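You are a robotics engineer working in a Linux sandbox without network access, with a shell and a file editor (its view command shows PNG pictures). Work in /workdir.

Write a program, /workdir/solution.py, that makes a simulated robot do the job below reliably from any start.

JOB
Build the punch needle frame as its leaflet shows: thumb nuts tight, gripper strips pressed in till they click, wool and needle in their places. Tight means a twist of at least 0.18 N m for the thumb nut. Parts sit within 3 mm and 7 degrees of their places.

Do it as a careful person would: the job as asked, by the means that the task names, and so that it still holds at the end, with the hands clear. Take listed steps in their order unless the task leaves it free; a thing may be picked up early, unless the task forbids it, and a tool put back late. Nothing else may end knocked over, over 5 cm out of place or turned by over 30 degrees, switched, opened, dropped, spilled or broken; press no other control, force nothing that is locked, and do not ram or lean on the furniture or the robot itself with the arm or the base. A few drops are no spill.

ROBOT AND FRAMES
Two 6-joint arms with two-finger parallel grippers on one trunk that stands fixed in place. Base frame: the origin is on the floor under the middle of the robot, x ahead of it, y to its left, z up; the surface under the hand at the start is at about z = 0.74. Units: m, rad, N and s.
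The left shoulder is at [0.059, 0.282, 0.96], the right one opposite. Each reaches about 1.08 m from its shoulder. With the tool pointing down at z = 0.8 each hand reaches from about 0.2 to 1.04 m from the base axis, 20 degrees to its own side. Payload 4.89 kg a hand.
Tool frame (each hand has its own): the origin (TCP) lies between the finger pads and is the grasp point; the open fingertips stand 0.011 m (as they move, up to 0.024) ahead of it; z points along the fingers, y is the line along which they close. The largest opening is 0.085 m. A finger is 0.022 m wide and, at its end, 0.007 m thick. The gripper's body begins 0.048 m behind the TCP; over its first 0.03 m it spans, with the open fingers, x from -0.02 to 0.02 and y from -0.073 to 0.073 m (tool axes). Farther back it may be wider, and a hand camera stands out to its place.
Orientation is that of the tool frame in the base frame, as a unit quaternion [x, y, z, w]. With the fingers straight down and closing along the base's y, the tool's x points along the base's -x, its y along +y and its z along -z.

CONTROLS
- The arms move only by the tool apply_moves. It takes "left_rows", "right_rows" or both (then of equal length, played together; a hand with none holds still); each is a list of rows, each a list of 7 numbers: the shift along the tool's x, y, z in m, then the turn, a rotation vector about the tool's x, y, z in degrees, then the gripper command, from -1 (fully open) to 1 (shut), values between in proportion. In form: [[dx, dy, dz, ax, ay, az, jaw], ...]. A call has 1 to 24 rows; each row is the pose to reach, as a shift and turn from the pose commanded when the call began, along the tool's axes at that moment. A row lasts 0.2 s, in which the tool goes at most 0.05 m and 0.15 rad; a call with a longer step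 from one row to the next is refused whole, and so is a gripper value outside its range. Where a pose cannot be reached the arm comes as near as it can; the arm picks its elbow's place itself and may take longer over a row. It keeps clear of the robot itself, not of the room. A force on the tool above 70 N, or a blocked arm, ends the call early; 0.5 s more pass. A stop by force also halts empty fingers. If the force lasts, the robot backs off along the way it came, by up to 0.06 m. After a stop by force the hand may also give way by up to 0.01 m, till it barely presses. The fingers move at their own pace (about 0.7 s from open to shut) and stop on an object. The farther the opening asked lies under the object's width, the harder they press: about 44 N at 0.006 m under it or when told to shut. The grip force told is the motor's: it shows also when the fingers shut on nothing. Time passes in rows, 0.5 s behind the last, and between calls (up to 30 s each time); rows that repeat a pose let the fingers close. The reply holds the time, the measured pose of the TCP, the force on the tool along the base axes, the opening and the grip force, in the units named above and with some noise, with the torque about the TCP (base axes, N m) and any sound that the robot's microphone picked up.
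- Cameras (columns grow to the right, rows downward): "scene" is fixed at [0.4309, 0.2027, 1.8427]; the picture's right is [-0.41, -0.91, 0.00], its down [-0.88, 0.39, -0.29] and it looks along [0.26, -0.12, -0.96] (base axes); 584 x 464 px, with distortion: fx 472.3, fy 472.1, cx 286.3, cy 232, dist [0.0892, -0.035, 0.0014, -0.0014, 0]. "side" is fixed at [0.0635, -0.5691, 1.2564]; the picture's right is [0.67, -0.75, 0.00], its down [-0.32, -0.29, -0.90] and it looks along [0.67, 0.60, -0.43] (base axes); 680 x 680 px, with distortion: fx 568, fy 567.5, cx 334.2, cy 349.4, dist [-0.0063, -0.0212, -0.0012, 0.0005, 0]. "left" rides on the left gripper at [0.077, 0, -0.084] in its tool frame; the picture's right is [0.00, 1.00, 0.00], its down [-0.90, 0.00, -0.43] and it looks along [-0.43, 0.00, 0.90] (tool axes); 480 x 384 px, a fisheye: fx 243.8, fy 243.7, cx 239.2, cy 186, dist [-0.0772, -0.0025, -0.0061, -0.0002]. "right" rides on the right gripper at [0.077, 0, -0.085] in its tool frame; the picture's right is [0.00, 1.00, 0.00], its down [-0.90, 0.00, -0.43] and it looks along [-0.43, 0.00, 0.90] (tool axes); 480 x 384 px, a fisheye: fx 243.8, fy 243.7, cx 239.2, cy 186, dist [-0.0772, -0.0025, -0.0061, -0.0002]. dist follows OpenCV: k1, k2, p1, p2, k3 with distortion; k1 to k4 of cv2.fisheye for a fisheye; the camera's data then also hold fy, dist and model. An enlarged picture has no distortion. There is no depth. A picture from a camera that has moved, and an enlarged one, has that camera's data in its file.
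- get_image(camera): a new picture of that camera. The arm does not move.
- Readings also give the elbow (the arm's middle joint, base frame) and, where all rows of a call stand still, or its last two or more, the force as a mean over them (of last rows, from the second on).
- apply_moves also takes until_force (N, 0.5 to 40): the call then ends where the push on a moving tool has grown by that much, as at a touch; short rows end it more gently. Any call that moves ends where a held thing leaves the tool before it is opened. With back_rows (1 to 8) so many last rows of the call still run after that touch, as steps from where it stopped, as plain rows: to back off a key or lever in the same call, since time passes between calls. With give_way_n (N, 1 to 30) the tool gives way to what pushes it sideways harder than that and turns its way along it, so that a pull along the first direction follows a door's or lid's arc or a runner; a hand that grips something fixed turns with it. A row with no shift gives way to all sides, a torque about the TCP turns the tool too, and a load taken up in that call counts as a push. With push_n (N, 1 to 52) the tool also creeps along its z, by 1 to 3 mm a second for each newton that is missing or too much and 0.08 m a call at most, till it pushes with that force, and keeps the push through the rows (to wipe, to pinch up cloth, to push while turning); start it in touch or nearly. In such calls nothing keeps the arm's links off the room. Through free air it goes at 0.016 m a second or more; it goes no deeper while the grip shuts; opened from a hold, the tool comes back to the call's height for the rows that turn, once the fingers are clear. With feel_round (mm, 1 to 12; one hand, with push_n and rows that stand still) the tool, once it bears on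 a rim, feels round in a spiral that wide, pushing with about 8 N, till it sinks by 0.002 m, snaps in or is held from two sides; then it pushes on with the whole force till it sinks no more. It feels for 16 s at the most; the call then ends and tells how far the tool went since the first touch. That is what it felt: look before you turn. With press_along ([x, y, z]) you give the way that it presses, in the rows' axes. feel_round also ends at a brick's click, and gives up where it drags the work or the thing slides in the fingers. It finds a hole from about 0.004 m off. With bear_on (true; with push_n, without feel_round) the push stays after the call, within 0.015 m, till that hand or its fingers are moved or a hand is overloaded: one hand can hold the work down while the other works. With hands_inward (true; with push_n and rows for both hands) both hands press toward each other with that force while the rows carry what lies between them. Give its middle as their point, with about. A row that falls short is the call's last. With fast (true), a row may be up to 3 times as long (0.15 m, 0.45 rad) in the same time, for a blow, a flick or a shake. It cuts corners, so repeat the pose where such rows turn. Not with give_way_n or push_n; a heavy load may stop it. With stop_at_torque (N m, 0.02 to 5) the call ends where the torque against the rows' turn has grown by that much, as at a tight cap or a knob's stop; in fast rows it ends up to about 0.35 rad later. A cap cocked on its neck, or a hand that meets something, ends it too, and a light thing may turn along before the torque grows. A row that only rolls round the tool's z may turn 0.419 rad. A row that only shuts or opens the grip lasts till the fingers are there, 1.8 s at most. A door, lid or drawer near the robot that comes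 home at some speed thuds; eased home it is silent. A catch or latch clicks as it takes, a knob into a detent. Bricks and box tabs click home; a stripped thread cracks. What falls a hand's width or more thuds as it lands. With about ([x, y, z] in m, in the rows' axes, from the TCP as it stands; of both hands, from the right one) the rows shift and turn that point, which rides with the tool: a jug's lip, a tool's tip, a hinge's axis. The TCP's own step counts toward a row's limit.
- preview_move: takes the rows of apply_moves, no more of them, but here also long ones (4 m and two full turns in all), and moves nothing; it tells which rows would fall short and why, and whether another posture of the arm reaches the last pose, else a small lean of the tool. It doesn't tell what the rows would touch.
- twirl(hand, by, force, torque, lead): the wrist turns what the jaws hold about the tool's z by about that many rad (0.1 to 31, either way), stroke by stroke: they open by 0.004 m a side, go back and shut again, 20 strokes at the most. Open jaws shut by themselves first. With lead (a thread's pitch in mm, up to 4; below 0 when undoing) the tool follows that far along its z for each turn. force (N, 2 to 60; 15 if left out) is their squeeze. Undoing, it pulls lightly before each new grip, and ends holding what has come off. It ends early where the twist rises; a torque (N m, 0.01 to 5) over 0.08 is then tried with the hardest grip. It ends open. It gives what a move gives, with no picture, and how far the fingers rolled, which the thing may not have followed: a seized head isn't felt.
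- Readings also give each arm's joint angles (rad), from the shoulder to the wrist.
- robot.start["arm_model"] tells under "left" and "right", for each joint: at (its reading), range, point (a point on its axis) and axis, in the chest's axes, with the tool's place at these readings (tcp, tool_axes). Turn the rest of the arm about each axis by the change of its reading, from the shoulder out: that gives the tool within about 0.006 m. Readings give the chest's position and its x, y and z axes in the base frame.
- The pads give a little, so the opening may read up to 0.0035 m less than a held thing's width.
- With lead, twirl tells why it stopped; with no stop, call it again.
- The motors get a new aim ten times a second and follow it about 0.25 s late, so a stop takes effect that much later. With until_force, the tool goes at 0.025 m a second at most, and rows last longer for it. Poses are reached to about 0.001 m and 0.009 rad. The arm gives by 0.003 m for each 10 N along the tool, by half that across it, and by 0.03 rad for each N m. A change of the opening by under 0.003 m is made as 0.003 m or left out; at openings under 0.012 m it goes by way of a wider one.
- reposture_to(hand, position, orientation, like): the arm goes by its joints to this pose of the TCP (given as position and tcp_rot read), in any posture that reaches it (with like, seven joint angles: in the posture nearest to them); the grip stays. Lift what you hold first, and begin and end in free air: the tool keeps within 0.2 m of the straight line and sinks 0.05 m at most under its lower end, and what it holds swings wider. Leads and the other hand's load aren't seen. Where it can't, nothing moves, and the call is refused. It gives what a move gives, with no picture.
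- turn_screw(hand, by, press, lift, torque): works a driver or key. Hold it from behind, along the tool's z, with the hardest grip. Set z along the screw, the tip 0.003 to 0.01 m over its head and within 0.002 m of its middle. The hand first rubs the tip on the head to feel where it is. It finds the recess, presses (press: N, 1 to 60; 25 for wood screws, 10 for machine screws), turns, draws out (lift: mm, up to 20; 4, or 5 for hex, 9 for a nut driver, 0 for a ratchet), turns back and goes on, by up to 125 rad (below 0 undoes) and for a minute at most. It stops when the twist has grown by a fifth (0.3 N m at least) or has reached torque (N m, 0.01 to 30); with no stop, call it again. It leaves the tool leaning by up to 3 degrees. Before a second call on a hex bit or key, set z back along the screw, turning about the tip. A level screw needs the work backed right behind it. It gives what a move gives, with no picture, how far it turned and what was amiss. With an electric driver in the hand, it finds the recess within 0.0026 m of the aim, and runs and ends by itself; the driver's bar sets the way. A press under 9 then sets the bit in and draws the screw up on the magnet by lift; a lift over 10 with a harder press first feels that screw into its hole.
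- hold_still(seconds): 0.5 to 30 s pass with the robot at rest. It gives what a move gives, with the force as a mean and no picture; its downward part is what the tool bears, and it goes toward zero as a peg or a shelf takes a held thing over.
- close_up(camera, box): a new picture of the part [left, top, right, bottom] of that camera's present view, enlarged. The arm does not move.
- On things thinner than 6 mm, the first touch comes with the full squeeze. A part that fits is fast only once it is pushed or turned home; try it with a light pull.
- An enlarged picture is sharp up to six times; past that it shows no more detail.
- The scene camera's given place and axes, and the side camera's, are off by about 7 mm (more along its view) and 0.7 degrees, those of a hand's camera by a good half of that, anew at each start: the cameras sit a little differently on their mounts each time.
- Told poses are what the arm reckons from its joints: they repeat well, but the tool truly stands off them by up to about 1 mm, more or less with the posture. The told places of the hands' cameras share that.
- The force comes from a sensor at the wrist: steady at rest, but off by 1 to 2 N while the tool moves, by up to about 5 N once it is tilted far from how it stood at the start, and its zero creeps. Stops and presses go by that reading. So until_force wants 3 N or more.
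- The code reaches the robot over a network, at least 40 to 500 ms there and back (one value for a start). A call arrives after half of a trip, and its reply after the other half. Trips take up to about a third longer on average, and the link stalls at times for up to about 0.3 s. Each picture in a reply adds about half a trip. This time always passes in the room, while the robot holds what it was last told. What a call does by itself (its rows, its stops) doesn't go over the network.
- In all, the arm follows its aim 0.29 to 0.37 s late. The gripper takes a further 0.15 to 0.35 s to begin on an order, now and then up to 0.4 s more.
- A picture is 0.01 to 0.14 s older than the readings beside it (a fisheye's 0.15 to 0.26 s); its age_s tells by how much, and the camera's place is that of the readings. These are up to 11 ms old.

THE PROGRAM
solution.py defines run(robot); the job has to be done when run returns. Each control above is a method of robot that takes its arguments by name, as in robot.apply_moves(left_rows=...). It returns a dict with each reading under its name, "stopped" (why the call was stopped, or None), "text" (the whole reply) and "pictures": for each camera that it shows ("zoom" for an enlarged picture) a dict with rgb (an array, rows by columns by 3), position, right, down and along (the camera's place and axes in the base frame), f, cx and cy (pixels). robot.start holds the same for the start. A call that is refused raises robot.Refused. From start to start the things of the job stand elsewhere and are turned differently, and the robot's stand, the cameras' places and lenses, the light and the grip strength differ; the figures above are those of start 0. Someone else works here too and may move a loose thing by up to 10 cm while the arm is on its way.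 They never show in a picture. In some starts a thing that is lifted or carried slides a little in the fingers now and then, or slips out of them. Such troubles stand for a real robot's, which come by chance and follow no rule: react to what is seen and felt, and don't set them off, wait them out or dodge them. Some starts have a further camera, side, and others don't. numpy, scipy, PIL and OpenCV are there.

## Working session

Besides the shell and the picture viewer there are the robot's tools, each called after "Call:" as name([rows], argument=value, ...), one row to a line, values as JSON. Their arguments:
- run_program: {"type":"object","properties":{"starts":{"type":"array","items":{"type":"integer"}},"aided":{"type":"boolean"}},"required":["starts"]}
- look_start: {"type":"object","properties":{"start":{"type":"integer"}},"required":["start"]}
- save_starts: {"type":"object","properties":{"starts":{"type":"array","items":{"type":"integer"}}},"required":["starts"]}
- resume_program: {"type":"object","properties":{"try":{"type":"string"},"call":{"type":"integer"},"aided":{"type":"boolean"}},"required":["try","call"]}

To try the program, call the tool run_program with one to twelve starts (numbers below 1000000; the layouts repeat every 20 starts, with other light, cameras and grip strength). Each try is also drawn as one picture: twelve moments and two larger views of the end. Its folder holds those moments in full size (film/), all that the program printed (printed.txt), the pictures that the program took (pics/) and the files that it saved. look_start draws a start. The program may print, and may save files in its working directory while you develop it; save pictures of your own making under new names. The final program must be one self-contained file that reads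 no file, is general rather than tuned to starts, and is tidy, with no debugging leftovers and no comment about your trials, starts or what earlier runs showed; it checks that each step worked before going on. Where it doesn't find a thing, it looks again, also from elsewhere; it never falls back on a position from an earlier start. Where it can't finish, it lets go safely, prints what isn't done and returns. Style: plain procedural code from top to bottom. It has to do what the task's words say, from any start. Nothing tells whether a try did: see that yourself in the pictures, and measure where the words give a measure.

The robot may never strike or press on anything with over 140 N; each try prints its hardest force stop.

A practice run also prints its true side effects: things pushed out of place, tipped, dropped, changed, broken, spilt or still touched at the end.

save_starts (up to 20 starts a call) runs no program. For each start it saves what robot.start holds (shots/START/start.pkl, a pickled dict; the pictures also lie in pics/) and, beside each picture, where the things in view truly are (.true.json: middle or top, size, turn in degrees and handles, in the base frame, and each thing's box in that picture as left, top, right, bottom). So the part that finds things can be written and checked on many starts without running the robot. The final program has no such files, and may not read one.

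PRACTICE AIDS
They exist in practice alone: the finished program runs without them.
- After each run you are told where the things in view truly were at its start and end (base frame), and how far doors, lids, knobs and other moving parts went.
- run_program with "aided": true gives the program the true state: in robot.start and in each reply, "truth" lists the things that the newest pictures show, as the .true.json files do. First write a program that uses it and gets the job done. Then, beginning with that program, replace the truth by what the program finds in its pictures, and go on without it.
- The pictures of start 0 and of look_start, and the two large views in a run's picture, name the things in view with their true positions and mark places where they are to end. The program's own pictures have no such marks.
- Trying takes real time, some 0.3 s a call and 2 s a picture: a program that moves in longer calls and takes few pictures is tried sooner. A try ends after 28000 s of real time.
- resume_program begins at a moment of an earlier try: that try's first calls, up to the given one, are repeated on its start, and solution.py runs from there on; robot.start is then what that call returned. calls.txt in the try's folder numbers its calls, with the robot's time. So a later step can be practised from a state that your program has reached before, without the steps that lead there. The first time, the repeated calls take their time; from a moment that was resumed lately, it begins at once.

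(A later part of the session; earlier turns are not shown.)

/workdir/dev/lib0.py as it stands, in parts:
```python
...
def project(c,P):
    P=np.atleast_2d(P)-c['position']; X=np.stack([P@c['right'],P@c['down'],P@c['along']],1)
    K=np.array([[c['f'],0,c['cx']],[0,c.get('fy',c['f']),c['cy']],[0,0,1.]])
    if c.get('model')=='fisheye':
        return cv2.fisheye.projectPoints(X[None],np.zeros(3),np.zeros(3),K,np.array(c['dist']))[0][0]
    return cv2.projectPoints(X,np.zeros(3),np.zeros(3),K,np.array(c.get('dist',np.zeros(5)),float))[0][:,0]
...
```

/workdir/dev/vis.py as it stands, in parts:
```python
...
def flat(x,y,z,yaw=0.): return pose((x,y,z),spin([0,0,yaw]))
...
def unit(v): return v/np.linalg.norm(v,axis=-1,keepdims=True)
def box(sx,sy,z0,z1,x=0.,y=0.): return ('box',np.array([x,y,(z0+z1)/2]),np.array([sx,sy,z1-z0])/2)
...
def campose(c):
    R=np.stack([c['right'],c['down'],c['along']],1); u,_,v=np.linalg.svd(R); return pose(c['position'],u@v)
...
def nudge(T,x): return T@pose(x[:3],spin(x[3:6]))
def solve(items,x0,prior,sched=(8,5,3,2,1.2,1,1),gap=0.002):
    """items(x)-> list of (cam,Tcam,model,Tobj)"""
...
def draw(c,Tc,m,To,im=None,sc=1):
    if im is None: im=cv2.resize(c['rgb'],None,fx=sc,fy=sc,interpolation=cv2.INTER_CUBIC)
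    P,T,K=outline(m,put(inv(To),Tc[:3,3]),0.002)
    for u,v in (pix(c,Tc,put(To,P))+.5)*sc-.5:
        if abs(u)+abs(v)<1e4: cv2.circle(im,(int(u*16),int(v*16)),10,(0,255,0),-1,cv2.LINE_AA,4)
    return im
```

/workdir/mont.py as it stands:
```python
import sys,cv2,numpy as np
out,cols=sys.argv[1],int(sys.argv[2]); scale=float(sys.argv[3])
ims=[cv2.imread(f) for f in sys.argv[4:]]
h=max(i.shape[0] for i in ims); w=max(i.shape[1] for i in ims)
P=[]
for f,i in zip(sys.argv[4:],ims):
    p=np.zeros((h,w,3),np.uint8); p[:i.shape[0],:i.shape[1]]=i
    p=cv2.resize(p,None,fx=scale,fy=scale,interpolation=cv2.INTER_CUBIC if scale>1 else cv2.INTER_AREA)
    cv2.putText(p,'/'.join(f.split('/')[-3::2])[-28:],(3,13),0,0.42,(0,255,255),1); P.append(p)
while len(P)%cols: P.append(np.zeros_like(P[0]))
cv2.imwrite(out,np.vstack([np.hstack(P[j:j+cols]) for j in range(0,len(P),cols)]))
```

View /workdir/pics/a.png

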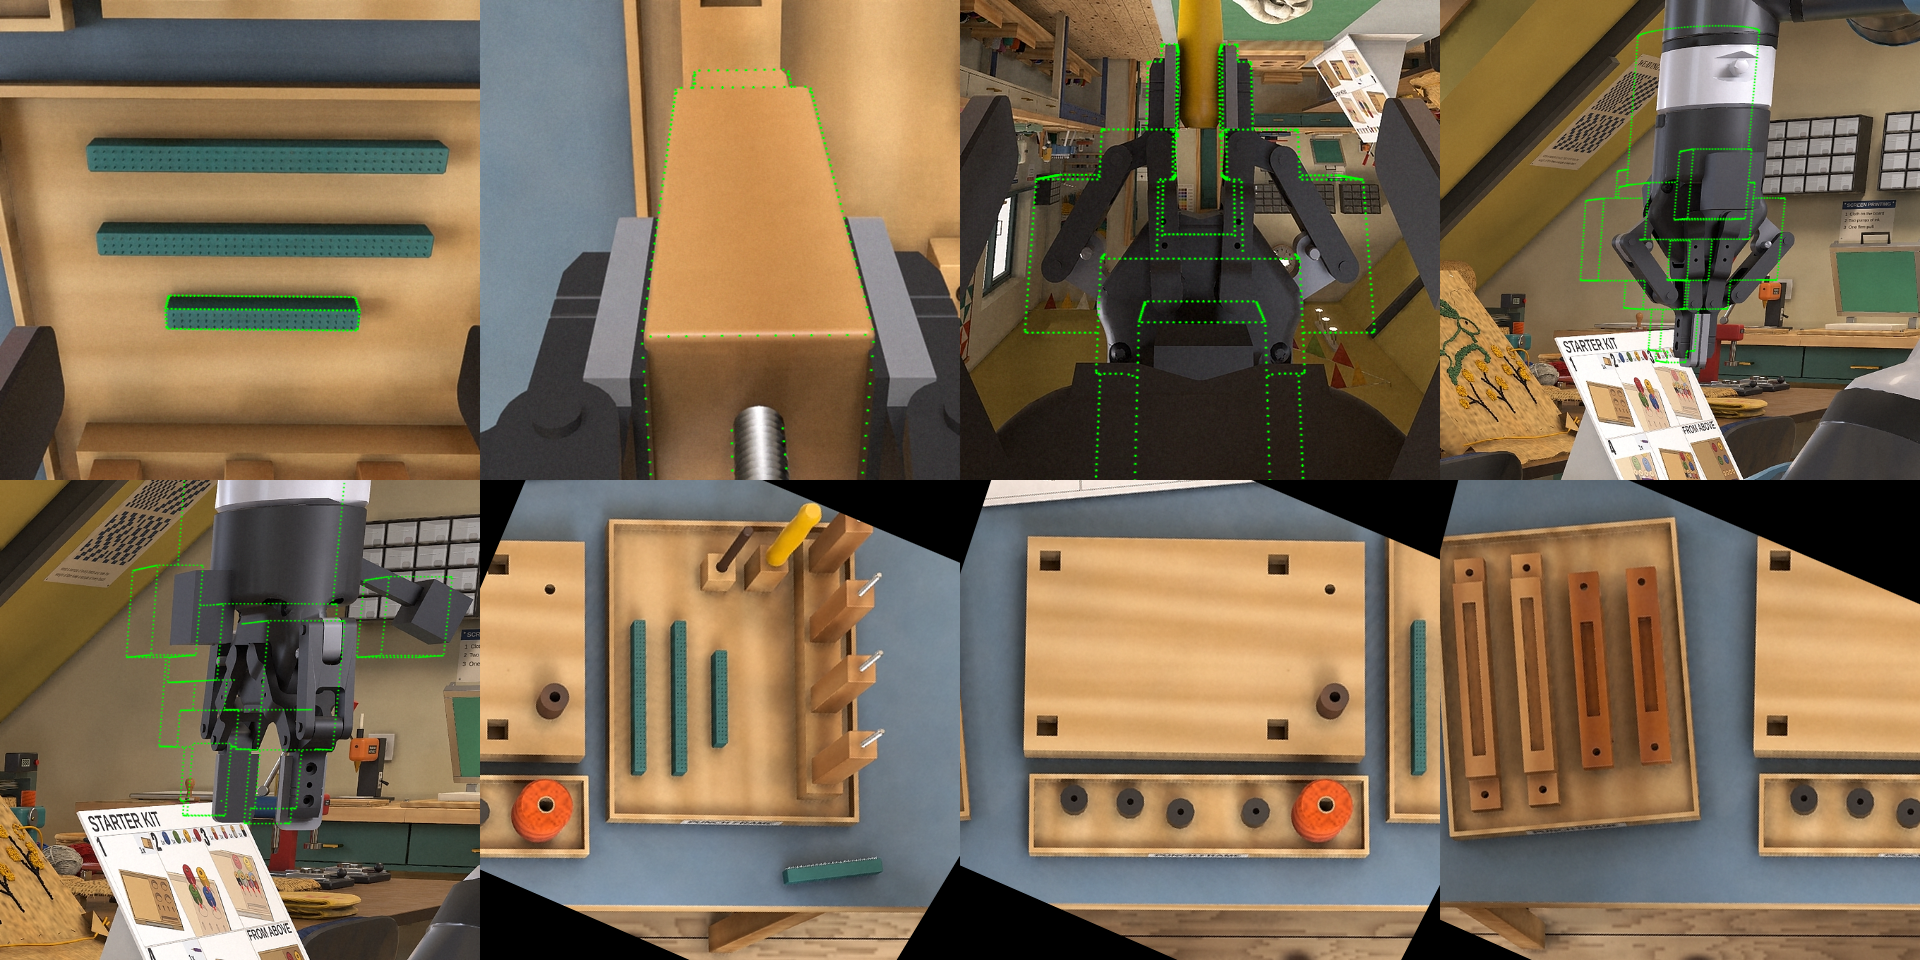

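```bash
cd /workdir
python3 - <<'E'
import pickle,cv2,numpy as np,json,sys
sys.path.insert(0,'dev'); from lib0 import project
ims=[]
for i in (12,13,14,16,15,17,18,19):
    s=pickle.load(open(f'shots/{i}/start.pkl','rb')); c=s['pictures']['scene']
    T=json.load(open(f'shots/{i}/pics/000_scene.true.json'))['things']; m=np.mean([t['centre'] for t in T if t['name']=='frame leg'],0)
    X,Y=np.meshgrid(np.arange(400),np.arange(400)); P=np.stack([m[0]+.17-Y*.001,m[1]+.32-X*.001,0*X+.76],-1).reshape(-1,3)
    uv=project(c,P).reshape(400,400,2).astype(np.float32); im=cv2.remap(c['rgb'],uv[...,0],uv[...,1],cv2.INTER_CUBIC); cv2.putText(im,str(i),(5,25),0,.8,(255,255,0),2); ims.append(im)
cv2.imwrite('pics/a.png',np.vstack([np.hstack(ims[:4]),np.hstack(ims[4:8])])[:,:,::-1])
print([t for t in json.load(open('shots/17/pics/000_scene.true.json'))['things'] if 'short' in t['name']])
E
```

```text
[{'name': 'short rail', 'centre': [0.486, 0.507, 0.756], 'size': [0.2, 0.03, 0.02], 'yaw': 167.0, 'tilt': 0, 'foot_top_z': [0.746, 0.766], 'box': [88, 251, 132, 346]}, {'name': 'short rail', 'centre': [0.553, 0.442, 0.756], 'size': [0.2, 0.03, 0.02], 'yaw': -12.0, 'tilt': 0, 'foot_top_z': [0.746, 0.766], 'box': [124, 221, 162, 312]}]
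```

View /workdir/pics/a.png

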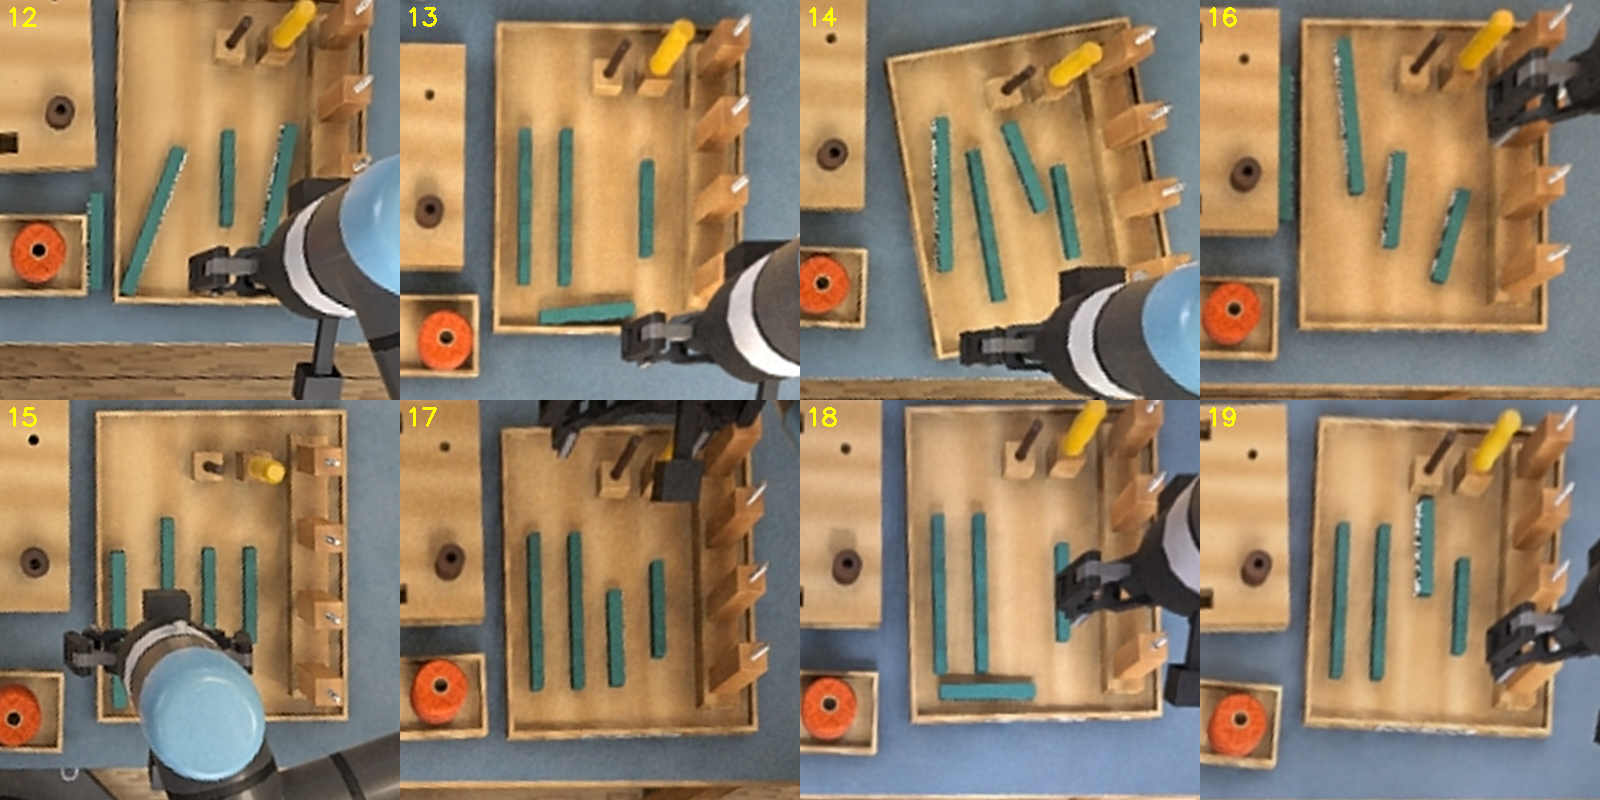

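```bash
cd /workdir/dev && cat > g5.py <<'E'
import pickle,vis,sys,json
from vis import *
from lib0 import project
np.set_printoptions(precision=2,suppress=True,linewidth=170)
# colours relative to base wood
rows={}
for i in range(20):
    s=pickle.load(open(f'../shots/{i}/start.pkl','rb')); T=json.load(open(f'../shots/{i}/pics/000_scene.true.json'))['things']
    for h in('left','right'):
        c=s['pictures'][h]; L=np.log(cv2.medianBlur(c['rgb'],3)+8.)
        def col(P):
            uv=project(c,np.array(P,float)).round().astype(int); ok=(uv[:,1]<235)&(uv[:,1]>0)&(abs(uv[:,0]-240)<190)|((uv[:,1]<300)&(abs(uv[:,0]-240)<55))
            if ok.sum()<len(P)*.5: return None
            l=np.median(L[uv[ok,1],uv[ok,0]],0); return np.array([l[0]-l[1],l[2]-l[1],l[1]])
        b=[t for t in T if t['name']=='frame base'][0]
        w=col([np.array(b['centre'])+[x,y,0] for x in(-.06,-.03,0) for y in(-.06,0,.06)])
        if w is None: continue
        rows.setdefault('WOOD',[]).append(w)
        for t in T:
            y=np.radians(t['yaw']); a=np.array([np.cos(y),np.sin(y),0]); p=np.array(t['centre']); n=t['name']
            P={'long rail':[p+a*k+[0,0,.01] for k in(-.09,.09,.105,-.105)],'short rail':[p+a*k+[0,0,.01] for k in(-.06,.06,.07,-.07)],'thumb nut':[p+a*k+[0,0,.008] for k in(-.008,.008)],'rug wool cake':[p+a*k+[0,0,.02] for k in(-.018,.018)]}.get(n,[p+[0,0,k] for k in(0,.01,.02)])
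            v=col(P)
            if v is not None and n!='frame base': rows.setdefault(n,[]).append(v-w)
for k,v in rows.items(): print(k,len(v),np.median(v,0),np.percentile(v,10,axis=0),np.percentile(v,90,axis=0))
# leaflet
s=pickle.load(open('../shots/0/start.pkl','rb'))
def ray(c,u,v):
    K=np.array([[c['f'],0,c['cx']],[0,c['fy'],c['cy']],[0,0,1]]); x=cv2.undistortPoints(np.array([[[u,v]]],float),K,c['dist'])[0,0]; return c['position'],unit(c['right']*x[0]+c['down']*x[1]+c['along'])
for a,b in(((321,3),(546,228)),((333,124),(487,380))):
    (o1,d1),(o2,d2)=ray(s['pictures']['scene'],*a),ray(s['pictures']['side'],*b); t=np.linalg.lstsq(np.stack([d1,-d2],1),o2-o1,rcond=None)[0]; print('leaflet',1e3*(o1+d1*t[0]),1e3*(o2+d2*t[1]))
L=pickle.load(open('../runs/006_start7/geo.pkl','rb')); L0=pickle.load(open('../runs/004_start7/geo7.pkl','rb'))
cal={h:pickle.load(open(f'cal_{h}_0.pkl','rb'))[4:] for h in('left','right')}
for l in L+L0: l['cam']['T']=nudge(campose(l['cam']),cal.get(l['h'],np.zeros(6)))
ims=[]
def tray(d): return dict(solids=[box(d[0],d[1],0,d[2])],holes=[box(d[0]-2*d[3],d[1]-2*d[3],0,d[2])])
def fit(name,V,mk,p0,d0,show=(0,),dp=None):
    def items(x): return [(l['cam'],l['cam']['T'],mk(x[4:]),flat(*x[:4])) for l in V]
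    x=np.r_[p0[:3],np.radians(p0[3]),np.array(d0)*1e-3]
    x,*_=solve(items,x,[.01,.01,1e-6,.05]+[1e-6]*len(d0),sched=(6,4,3),gap=.003)
    x,rms,fr,sd=solve(items,x,[.01,.01,1e-6,.05]+(dp or [.003]*len(d0)),sched=(5,4,3,3,2,1.5,1,1),gap=.003)
    print(name,'rms %.2f fr %.2f'%(rms,fr),x[:4]*1e3,'dims',x[4:]*1e3)
    for k in show: ims.append(draw(*items(x)[k]))
    return x
V=L[3:8]+L0[17:22]
x=fit('parts',V,tray,(.609,-.2085,.74,-1),(300,250,18,4),show=())
def rack(d): return dict(solids=[box(d[0],d[1],.006,d[2],d[3],d[4]),box(d[5],d[5],.006,d[6],.102,.016),box(d[5],d[5],.006,d[7],.102,-.029)],holes=[])
fit('rack',V,rack,(*x[:3],np.degrees(x[3])),(260,40,28,0,-84,28,30,43),show=(-1,-2))
fit('nuttray',[L0[i] for i in(0,7,8,15,16,22,23,25,26,33,34,35,36)],tray,(.46,.11,.74,-90),(340,80,18,4),show=(0,))
fit('railtray',L0[27:33],tray,(.60,.478,.74,5),(300,250,16,4),show=(0,))
for nm,l,uv in(('strip',L[3],(243,200)),('stripside',L[6],(170,205)),('tray',L[3],(200,200)),('table',L[6],(200,110)),('basewood',L0[0],(240,240))):
    l=np.log(np.median(l['cam']['rgb'][uv[1]-4:uv[1]+4,uv[0]-4:uv[0]+4].reshape(-1,3),0)+8); print(nm,np.array([l[0]-l[1],l[2]-l[1],l[1]]))
cv2.imwrite('../pics/a.png',np.hstack(ims[:4])[:,:,::-1])
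E
python3 g5.py
```

```text
WOOD 33 [ 0.23 -0.37  5.24] [ 0.17 -0.43  5.06] [ 0.27 -0.3   5.35]
long rail 32 [ 0.13 -0.08 -0.38] [ 0.07 -0.14 -0.57] [ 0.18  0.06 -0.28]
short rail 32 [ 0.36 -0.28 -0.74] [ 0.33 -0.35 -0.91] [ 0.43 -0.19 -0.64]
thumb nut 114 [-0.08  0.24 -0.95] [-0.13  0.17 -1.17] [-0.03  0.31 -0.63]
frame leg 58 [ 0.13 -0.14 -0.18] [ 0.09 -0.23 -0.4 ] [ 0.2  -0.04 -0.09]
wool spindle 18 [ 0.13 -0.03 -1.  ] [-0.05 -0.1  -1.21] [ 0.2   0.14 -0.49]
rug wool cake 28 [ 0.58 -0.35 -0.58] [ 0.37 -0.53 -0.68] [ 0.67 -0.11 -0.39]
rug needle 14 [ 0.05 -1.08  0.02] [-0.05 -2.21 -0.14] [ 0.11 -0.73  0.11]
leaflet [1088.81 -170.01 1013.97] [1088.74 -169.89 1013.86]
leaflet [ 947.7  -158.99  751.5 ] [ 948.24 -159.6   751.96]
parts rms 0.31 fr 0.59 [ 610.27 -207.2   740.    -16.57] dims [299.76 249.18  16.33   4.65]
rack rms 0.35 fr 0.74 [ 608.7  -208.17  740.    -16.69] dims [259.95  36.07  28.42   1.86 -83.85  27.66  27.79  46.04]
nuttray rms 0.45 fr 0.77 [  459.99   112.35   740.   -1576.21] dims [340.38  79.7   15.94   4.76]
railtray rms 0.31 fr 0.86 [599.07 479.41 740.    86.24] dims [300.73 249.85  15.68   0.  ]
strip [-0.51 -0.04  4.8 ]
stripside [-0.44 -0.07  4.66]
tray [ 0.21 -0.35  5.09]
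table [-0.1   0.07  4.53]
basewood [ 0.2  -0.34  5.18]
```

View /workdir/pics/a.png

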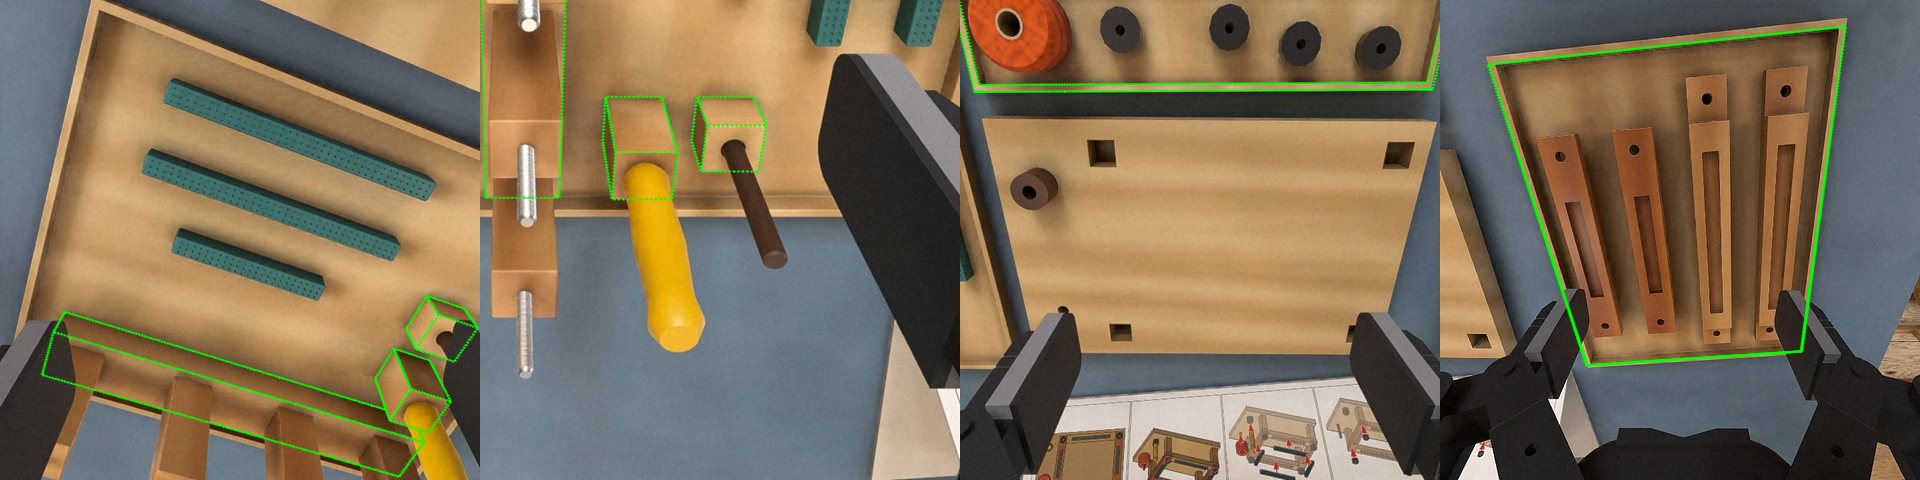

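```bash
cd /workdir; ls; ls dev runs; cat dev/lib0.py; cat dev/vis.py
```

```text
dev
dumptruth.py
mont.py
pics
runs
shots
solution.py
start0
dev:
cal_left_-0.5.pkl
cal_left_0.pkl
cal_right_-0.5.pkl
cal_right_0.pkl
e1.py
e2.py
e3.py
e4.py
g1.py
g2.py
g3.py
g4.py
g5.py
lib0.py
trayviews.pkl
vis.py

runs:
002_start9
003_start0
003_start1
003_start10
003_start11
003_start12
003_start2
003_start3
003_start4
003_start5
003_start6
003_start7
003_start8
004_start7
005_start7
006_start7
import numpy as np, cv2, pickle
from scipy.spatial.transform import Rotation as Rot
S={}
def Rz(a): return Rot.from_rotvec([0,0,a]).as_matrix()
def Rv(v): return Rot.from_rotvec(v).as_matrix()
DOWN=np.diag([-1.,1,-1])
def note(r):
    if 'left_position' in r: S['r']=r
    if 'truth' in r and r['truth']: S['truth']=r['truth']
    return r
def init(robot):
    S['robot']=robot; note(robot.start); S['jaw']={'left':-1,'right':-1}
def pose(h):
    r=S['r']; return np.array(r[h+'_position']), Rot.from_quat(r[h+'_tcp_rot']).as_matrix()
def jaw_for(w): return float(np.clip(1-2*w/0.085,-1,1))
def rows_to(h,p,R,jaw,step=0.04,astep=0.14,nmin=1):
    p0,R0=pose(h); d=R0.T@(np.array(p)-p0); rv=Rot.from_matrix(R0.T@R).as_rotvec()
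    n=int(max(nmin,np.ceil(np.linalg.norm(d)/step),np.ceil(np.linalg.norm(rv)/astep)))
    return [[*map(float,d*k/n),*map(float,np.degrees(rv)*k/n),jaw] for k in range(1,n+1)]
def go(h,p,R=None,w=None,step=0.04,**kw):
    if w is not None: S['jaw'][h]=jaw_for(w)
    if R is None: R=pose(h)[1]
    while True:
        rows=rows_to(h,p,R,S['jaw'][h],step)
        r=note(S['robot'].apply_moves(**{h+'_rows':rows[:24]},**kw))
        if len(rows)<=24 or r['stopped']: return r
def still(h,n=2,w=None,**kw):
    if w is not None: S['jaw'][h]=jaw_for(w)
    return note(S['robot'].apply_moves(**{h+'_rows':[[0,0,0,0,0,0,S['jaw'][h]]]*n},**kw))
def project(c,P):
    P=np.atleast_2d(P)-c['position']; X=np.stack([P@c['right'],P@c['down'],P@c['along']],1)
    K=np.array([[c['f'],0,c['cx']],[0,c.get('fy',c['f']),c['cy']],[0,0,1.]])
    if c.get('model')=='fisheye':
        return cv2.fisheye.projectPoints(X[None],np.zeros(3),np.zeros(3),K,np.array(c['dist']))[0][0]
    return cv2.projectPoints(X,np.zeros(3),np.zeros(3),K,np.array(c.get('dist',np.zeros(5)),float))[0][:,0]
def handcam(h):
    c=dict(S['robot'].start['pictures'][h]); p,R=pose(h)
    c.update(position=p+R@[0.077,0,-0.0845],right=R@[0,1,0],down=R@[-0.9023,0,-0.4311],along=R@[-0.4311,0,0.9023]); return c
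def zoom(cam,P,size=None,pad=5):
    c=handcam(cam) if cam in('left','right') else S['robot'].start['pictures'][cam]
    uv=project(c,np.array(P,float)); lo=uv.min(0)-pad; hi=uv.max(0)+pad
    if size: m=(lo+hi)/2; lo=m-[size/2,size*0.4]; hi=m+[size/2,size*0.4]
    H,W=c['rgb'].shape[:2]
    box=[int(max(0,lo[0])),int(max(0,lo[1])),int(min(W,hi[0])),int(min(H,hi[1]))]
    r=S['robot'].close_up(camera=cam,box=box); return r['pictures']['zoom']
def things(n): return [t for t in S['truth'] if t['name']==n]
def brief(r,h):
    ls=[l for l in r['text'].split('\n') if not l.startswith(('left' if h=='right' else 'right','chest')) and 'elbow' not in l and 'allow' not in l and 'joint ang' not in l]
    print(' | '.join(ls).replace(h+'_',''), '| STOP:',r['stopped'])
import numpy as np, cv2
from scipy.spatial.transform import Rotation
def spin(v): return Rotation.from_rotvec(v).as_matrix()
def pose(p=(0,0,0),R=None):
    T=np.eye(4); T[:3,3]=p
    if R is not None: T[:3,:3]=R
    return T
def flat(x,y,z,yaw=0.): return pose((x,y,z),spin([0,0,yaw]))
def put(T,P): return np.asarray(P,float)@T[:3,:3].T+T[:3,3]
inv=np.linalg.inv
def unit(v): return v/np.linalg.norm(v,axis=-1,keepdims=True)
def box(sx,sy,z0,z1,x=0.,y=0.): return ('box',np.array([x,y,(z0+z1)/2]),np.array([sx,sy,z1-z0])/2)
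def rod(d0,d1,z0,z1,x=0.,y=0.): return ('rod',np.array([x,y,(z0+z1)/2]),np.array([d0,d1,z1-z0])/2)
def inside(solids,P):
    hit=np.zeros(len(P),bool)
    for kind,c,h in solids:
        Q=np.abs(P-c)
        hit|=(Q<h).all(1) if kind=='box' else (Q[:,2]<h[2])&(np.hypot(Q[:,0],Q[:,1])<min(h[:2]))
    return hit
def hidden(solids,P,eye,skin=0.0003):
    D=eye-P+1e-12; hit=np.zeros(len(P),bool)
    for kind,c,h in solids:
        Q=P-c; a,b=(-(h-skin)-Q)/D,(h-skin-Q)/D
        lo,hi=np.minimum(a,b),np.maximum(a,b)
        if kind=='rod':
            dd=(D[:,:2]**2).sum(1); m=-(Q[:,:2]*D[:,:2]).sum(1)/dd
            w=np.sqrt(np.maximum(m*m-((Q[:,:2]**2).sum(1)-(min(h[:2])-skin)**2)/dd,0))
            lo[:,0]=lo[:,1]=m-w; hi[:,0]=hi[:,1]=m+w
        hit|=np.minimum(hi.min(1),1)>np.maximum(lo.max(1),0)
    return hit
def line(a,b,gap):
    n=max(2,int(round(np.linalg.norm(b-a)/gap,1))); s=(np.arange(n)+.5)[:,None]/n
    return a+s*(b-a),np.tile(unit(b-a),(n,1))
def ring(c,r,gap):
    n=max(20,int(6.3*r/gap)); a=np.arange(n)*2*np.pi/n; N=np.stack([np.cos(a),np.sin(a),0*a],1)
    return c+r*N,np.cross([0,0,1.],N),N
def outline(m,eye,gap=0.002,counts=None):
    out=[]
    for k,(kind,c,h) in enumerate(m['solids']+m['holes']):
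        hole=k>=len(m['solids'])
        if kind=='box':
            for i in range(3):
                u,v,w=np.roll(np.eye(3),-i,0)
                for su,sv in((1,1),(1,-1),(-1,1),(-1,-1)):
                    o=c+(su*v+sv*w)*h
                    if hole and o[2]<c[2]+h[2]-1e-6: continue
                    P,T=line(o-u*h,o+u*h,gap)
                    n=sum(inside(m['solids'],P+2e-4*(a*v+b*w)).astype(int) for a in(1,-1) for b in(1,-1))
                    ok=(n==1)|hole
                    out.append((P[ok],T[ok],k))
        else:
            for s,r in((1,h[1]),)if hole else((-1,h[0]),(1,h[1])):
                P,T,N=ring(c+[0,0,s*h[2]],r,gap)
                ok=hole|(((s*(eye-P)[:,2]>0)|((N*(eye-P)).sum(1)>0))&~inside(m['solids'],P+[0,0,s*2e-4]+N*2e-4))
                out.append((P[ok],T[ok],k))
            if not hole:
                e=(eye-c)[:2]; d=np.linalg.norm(e)
                if d>1.5*h[0]:
                    for s in(1,-1):
                        a=np.arctan2(e[1],e[0])+s*np.arccos(h[0]/d); N=np.array([np.cos(a),np.sin(a),0])
                        out.append((*line(c+N*h[0]-[0,0,h[2]],c+N*h[1]+[0,0,h[2]],gap),k))
    P,T=np.vstack([o[0] for o in out]),np.vstack([o[1] for o in out]); K=np.concatenate([[o[2]]*len(o[0]) for o in out]).astype(int)
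    ok=~hidden(m['solids'],P,eye)
    return P[ok],T[ok],K[ok]
def campose(c):
    R=np.stack([c['right'],c['down'],c['along']],1); u,_,v=np.linalg.svd(R); return pose(c['position'],u@v)
def pix(c,Tc,P):
    X=put(inv(Tc),P); return X[:,:2]/X[:,2:]*c['f']+[c['cx']+OFF,c['cy']+OFF]
OFF=0.
def steps(img,uv,n,reach):
    s=np.arange(-reach-1,reach+2,dtype=np.float32); t=n[:,::-1]*[1,-1]; prof=0
    for k in(-1.2,0,1.2):
        g=(uv[:,None]+k*t[:,None]+s[None,:,None]*n[:,None]).astype(np.float32)
        prof=prof+cv2.remap(img,g[...,0],g[...,1],cv2.INTER_LINEAR,borderMode=cv2.BORDER_REPLICATE)/3
    G=np.linalg.norm(prof[:,2:]-prof[:,:-2],axis=2)
    a,b,c=G[:,:-2],G[:,1:-1],G[:,2:]
    peak=(b>a)&(b>=c)&(b>7)
    return s[2:-2]+np.where(peak,.5*(a-c)/np.minimum(a-2*b+c,-1e-6),0),np.where(peak,b,0)
def nudge(T,x): return T@pose(x[:3],spin(x[3:6]))
def solve(items,x0,prior,sched=(8,5,3,2,1.2,1,1),gap=0.002):
    """items(x)-> list of (cam,Tcam,model,Tobj)"""
    x=np.array(x0,float)
    for w in sched:
        obs=[]
        for c,Tc,m,To in items(x):
            if 'img' not in c: c['img']=cv2.GaussianBlur(c['rgb'].astype(np.float32),(0,0),0.7)
            P,T,K=outline(m,put(inv(To),Tc[:3,3]),gap)
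            uv=pix(c,Tc,put(To,P)); t=unit(pix(c,Tc,put(To,P+1e-4*T))-uv); n=t[:,::-1]*[1,-1]
            H,W=c['rgb'].shape[:2]; ok=(uv>3).all(1)&(uv<[W-4,H-4]).all(1)
            if ok.sum()==0: obs.append(None); continue
            P,K,uv,n=P[ok],K[ok],uv[ok],n[ok]
            d,g=steps(c['img'],uv,n,int(2.5*w)+2); q=np.minimum(g,60)*np.exp(-.5*(d/(1.5*w))**2); j=q.argmax(1); i=np.arange(len(j))
            S=m['solids']+m['holes']; C=np.array([s[1] for s in S])[K]; Hh=np.array([s[2] if s[0]=='box' else s[2][[0,0,2]] for s in S])[K]
            obs.append(((P-C)/Hh,K,n,uv+d[i,j,None]*n,np.minimum(g[i,j],40)/40))
        def res(x):
            r=[]
            for (c,Tc,m,To),o in zip(items(x),obs):
                if o is None: continue
                S=m['solids']+m['holes']; C=np.array([s[1] for s in S])[o[1]]; Hh=np.array([s[2] if s[0]=='box' else s[2][[0,0,2]] for s in S])[o[1]]
                r.append(((pix(c,Tc,put(To,C+o[0]*Hh))-o[3])*o[2]).sum(1))
            return np.concatenate(r)
        g=np.concatenate([o[4] for o in obs if o is not None]); r=res(x)
        J=np.stack([(res(x+1e-5*e)-r)/1e-5 for e in np.eye(len(x))],1); dx=np.zeros(len(x))
        for _ in range(6):
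            wt=g/(1+((r+J@dx)/w)**2)**2
            A=J.T@(J*wt[:,None])+np.diag(1/np.array(prior)**2)
            dx=-np.linalg.solve(A,J.T@(wt*r)+(x-x0)/np.array(prior)**2)
        x=x+dx; r=r+J@dx
    return x,np.sqrt((wt*r*r).sum()/wt.sum()),np.mean((abs(r)<1)&(g>0)),np.sqrt(np.diag(inv(A)))
def draw(c,Tc,m,To,im=None,sc=1):
    if im is None: im=cv2.resize(c['rgb'],None,fx=sc,fy=sc,interpolation=cv2.INTER_CUBIC)
    P,T,K=outline(m,put(inv(To),Tc[:3,3]),0.002)
    for u,v in (pix(c,Tc,put(To,P))+.5)*sc-.5:
        if abs(u)+abs(v)<1e4: cv2.circle(im,(int(u*16),int(v*16)),10,(0,255,0),-1,cv2.LINE_AA,4)
    return im
```

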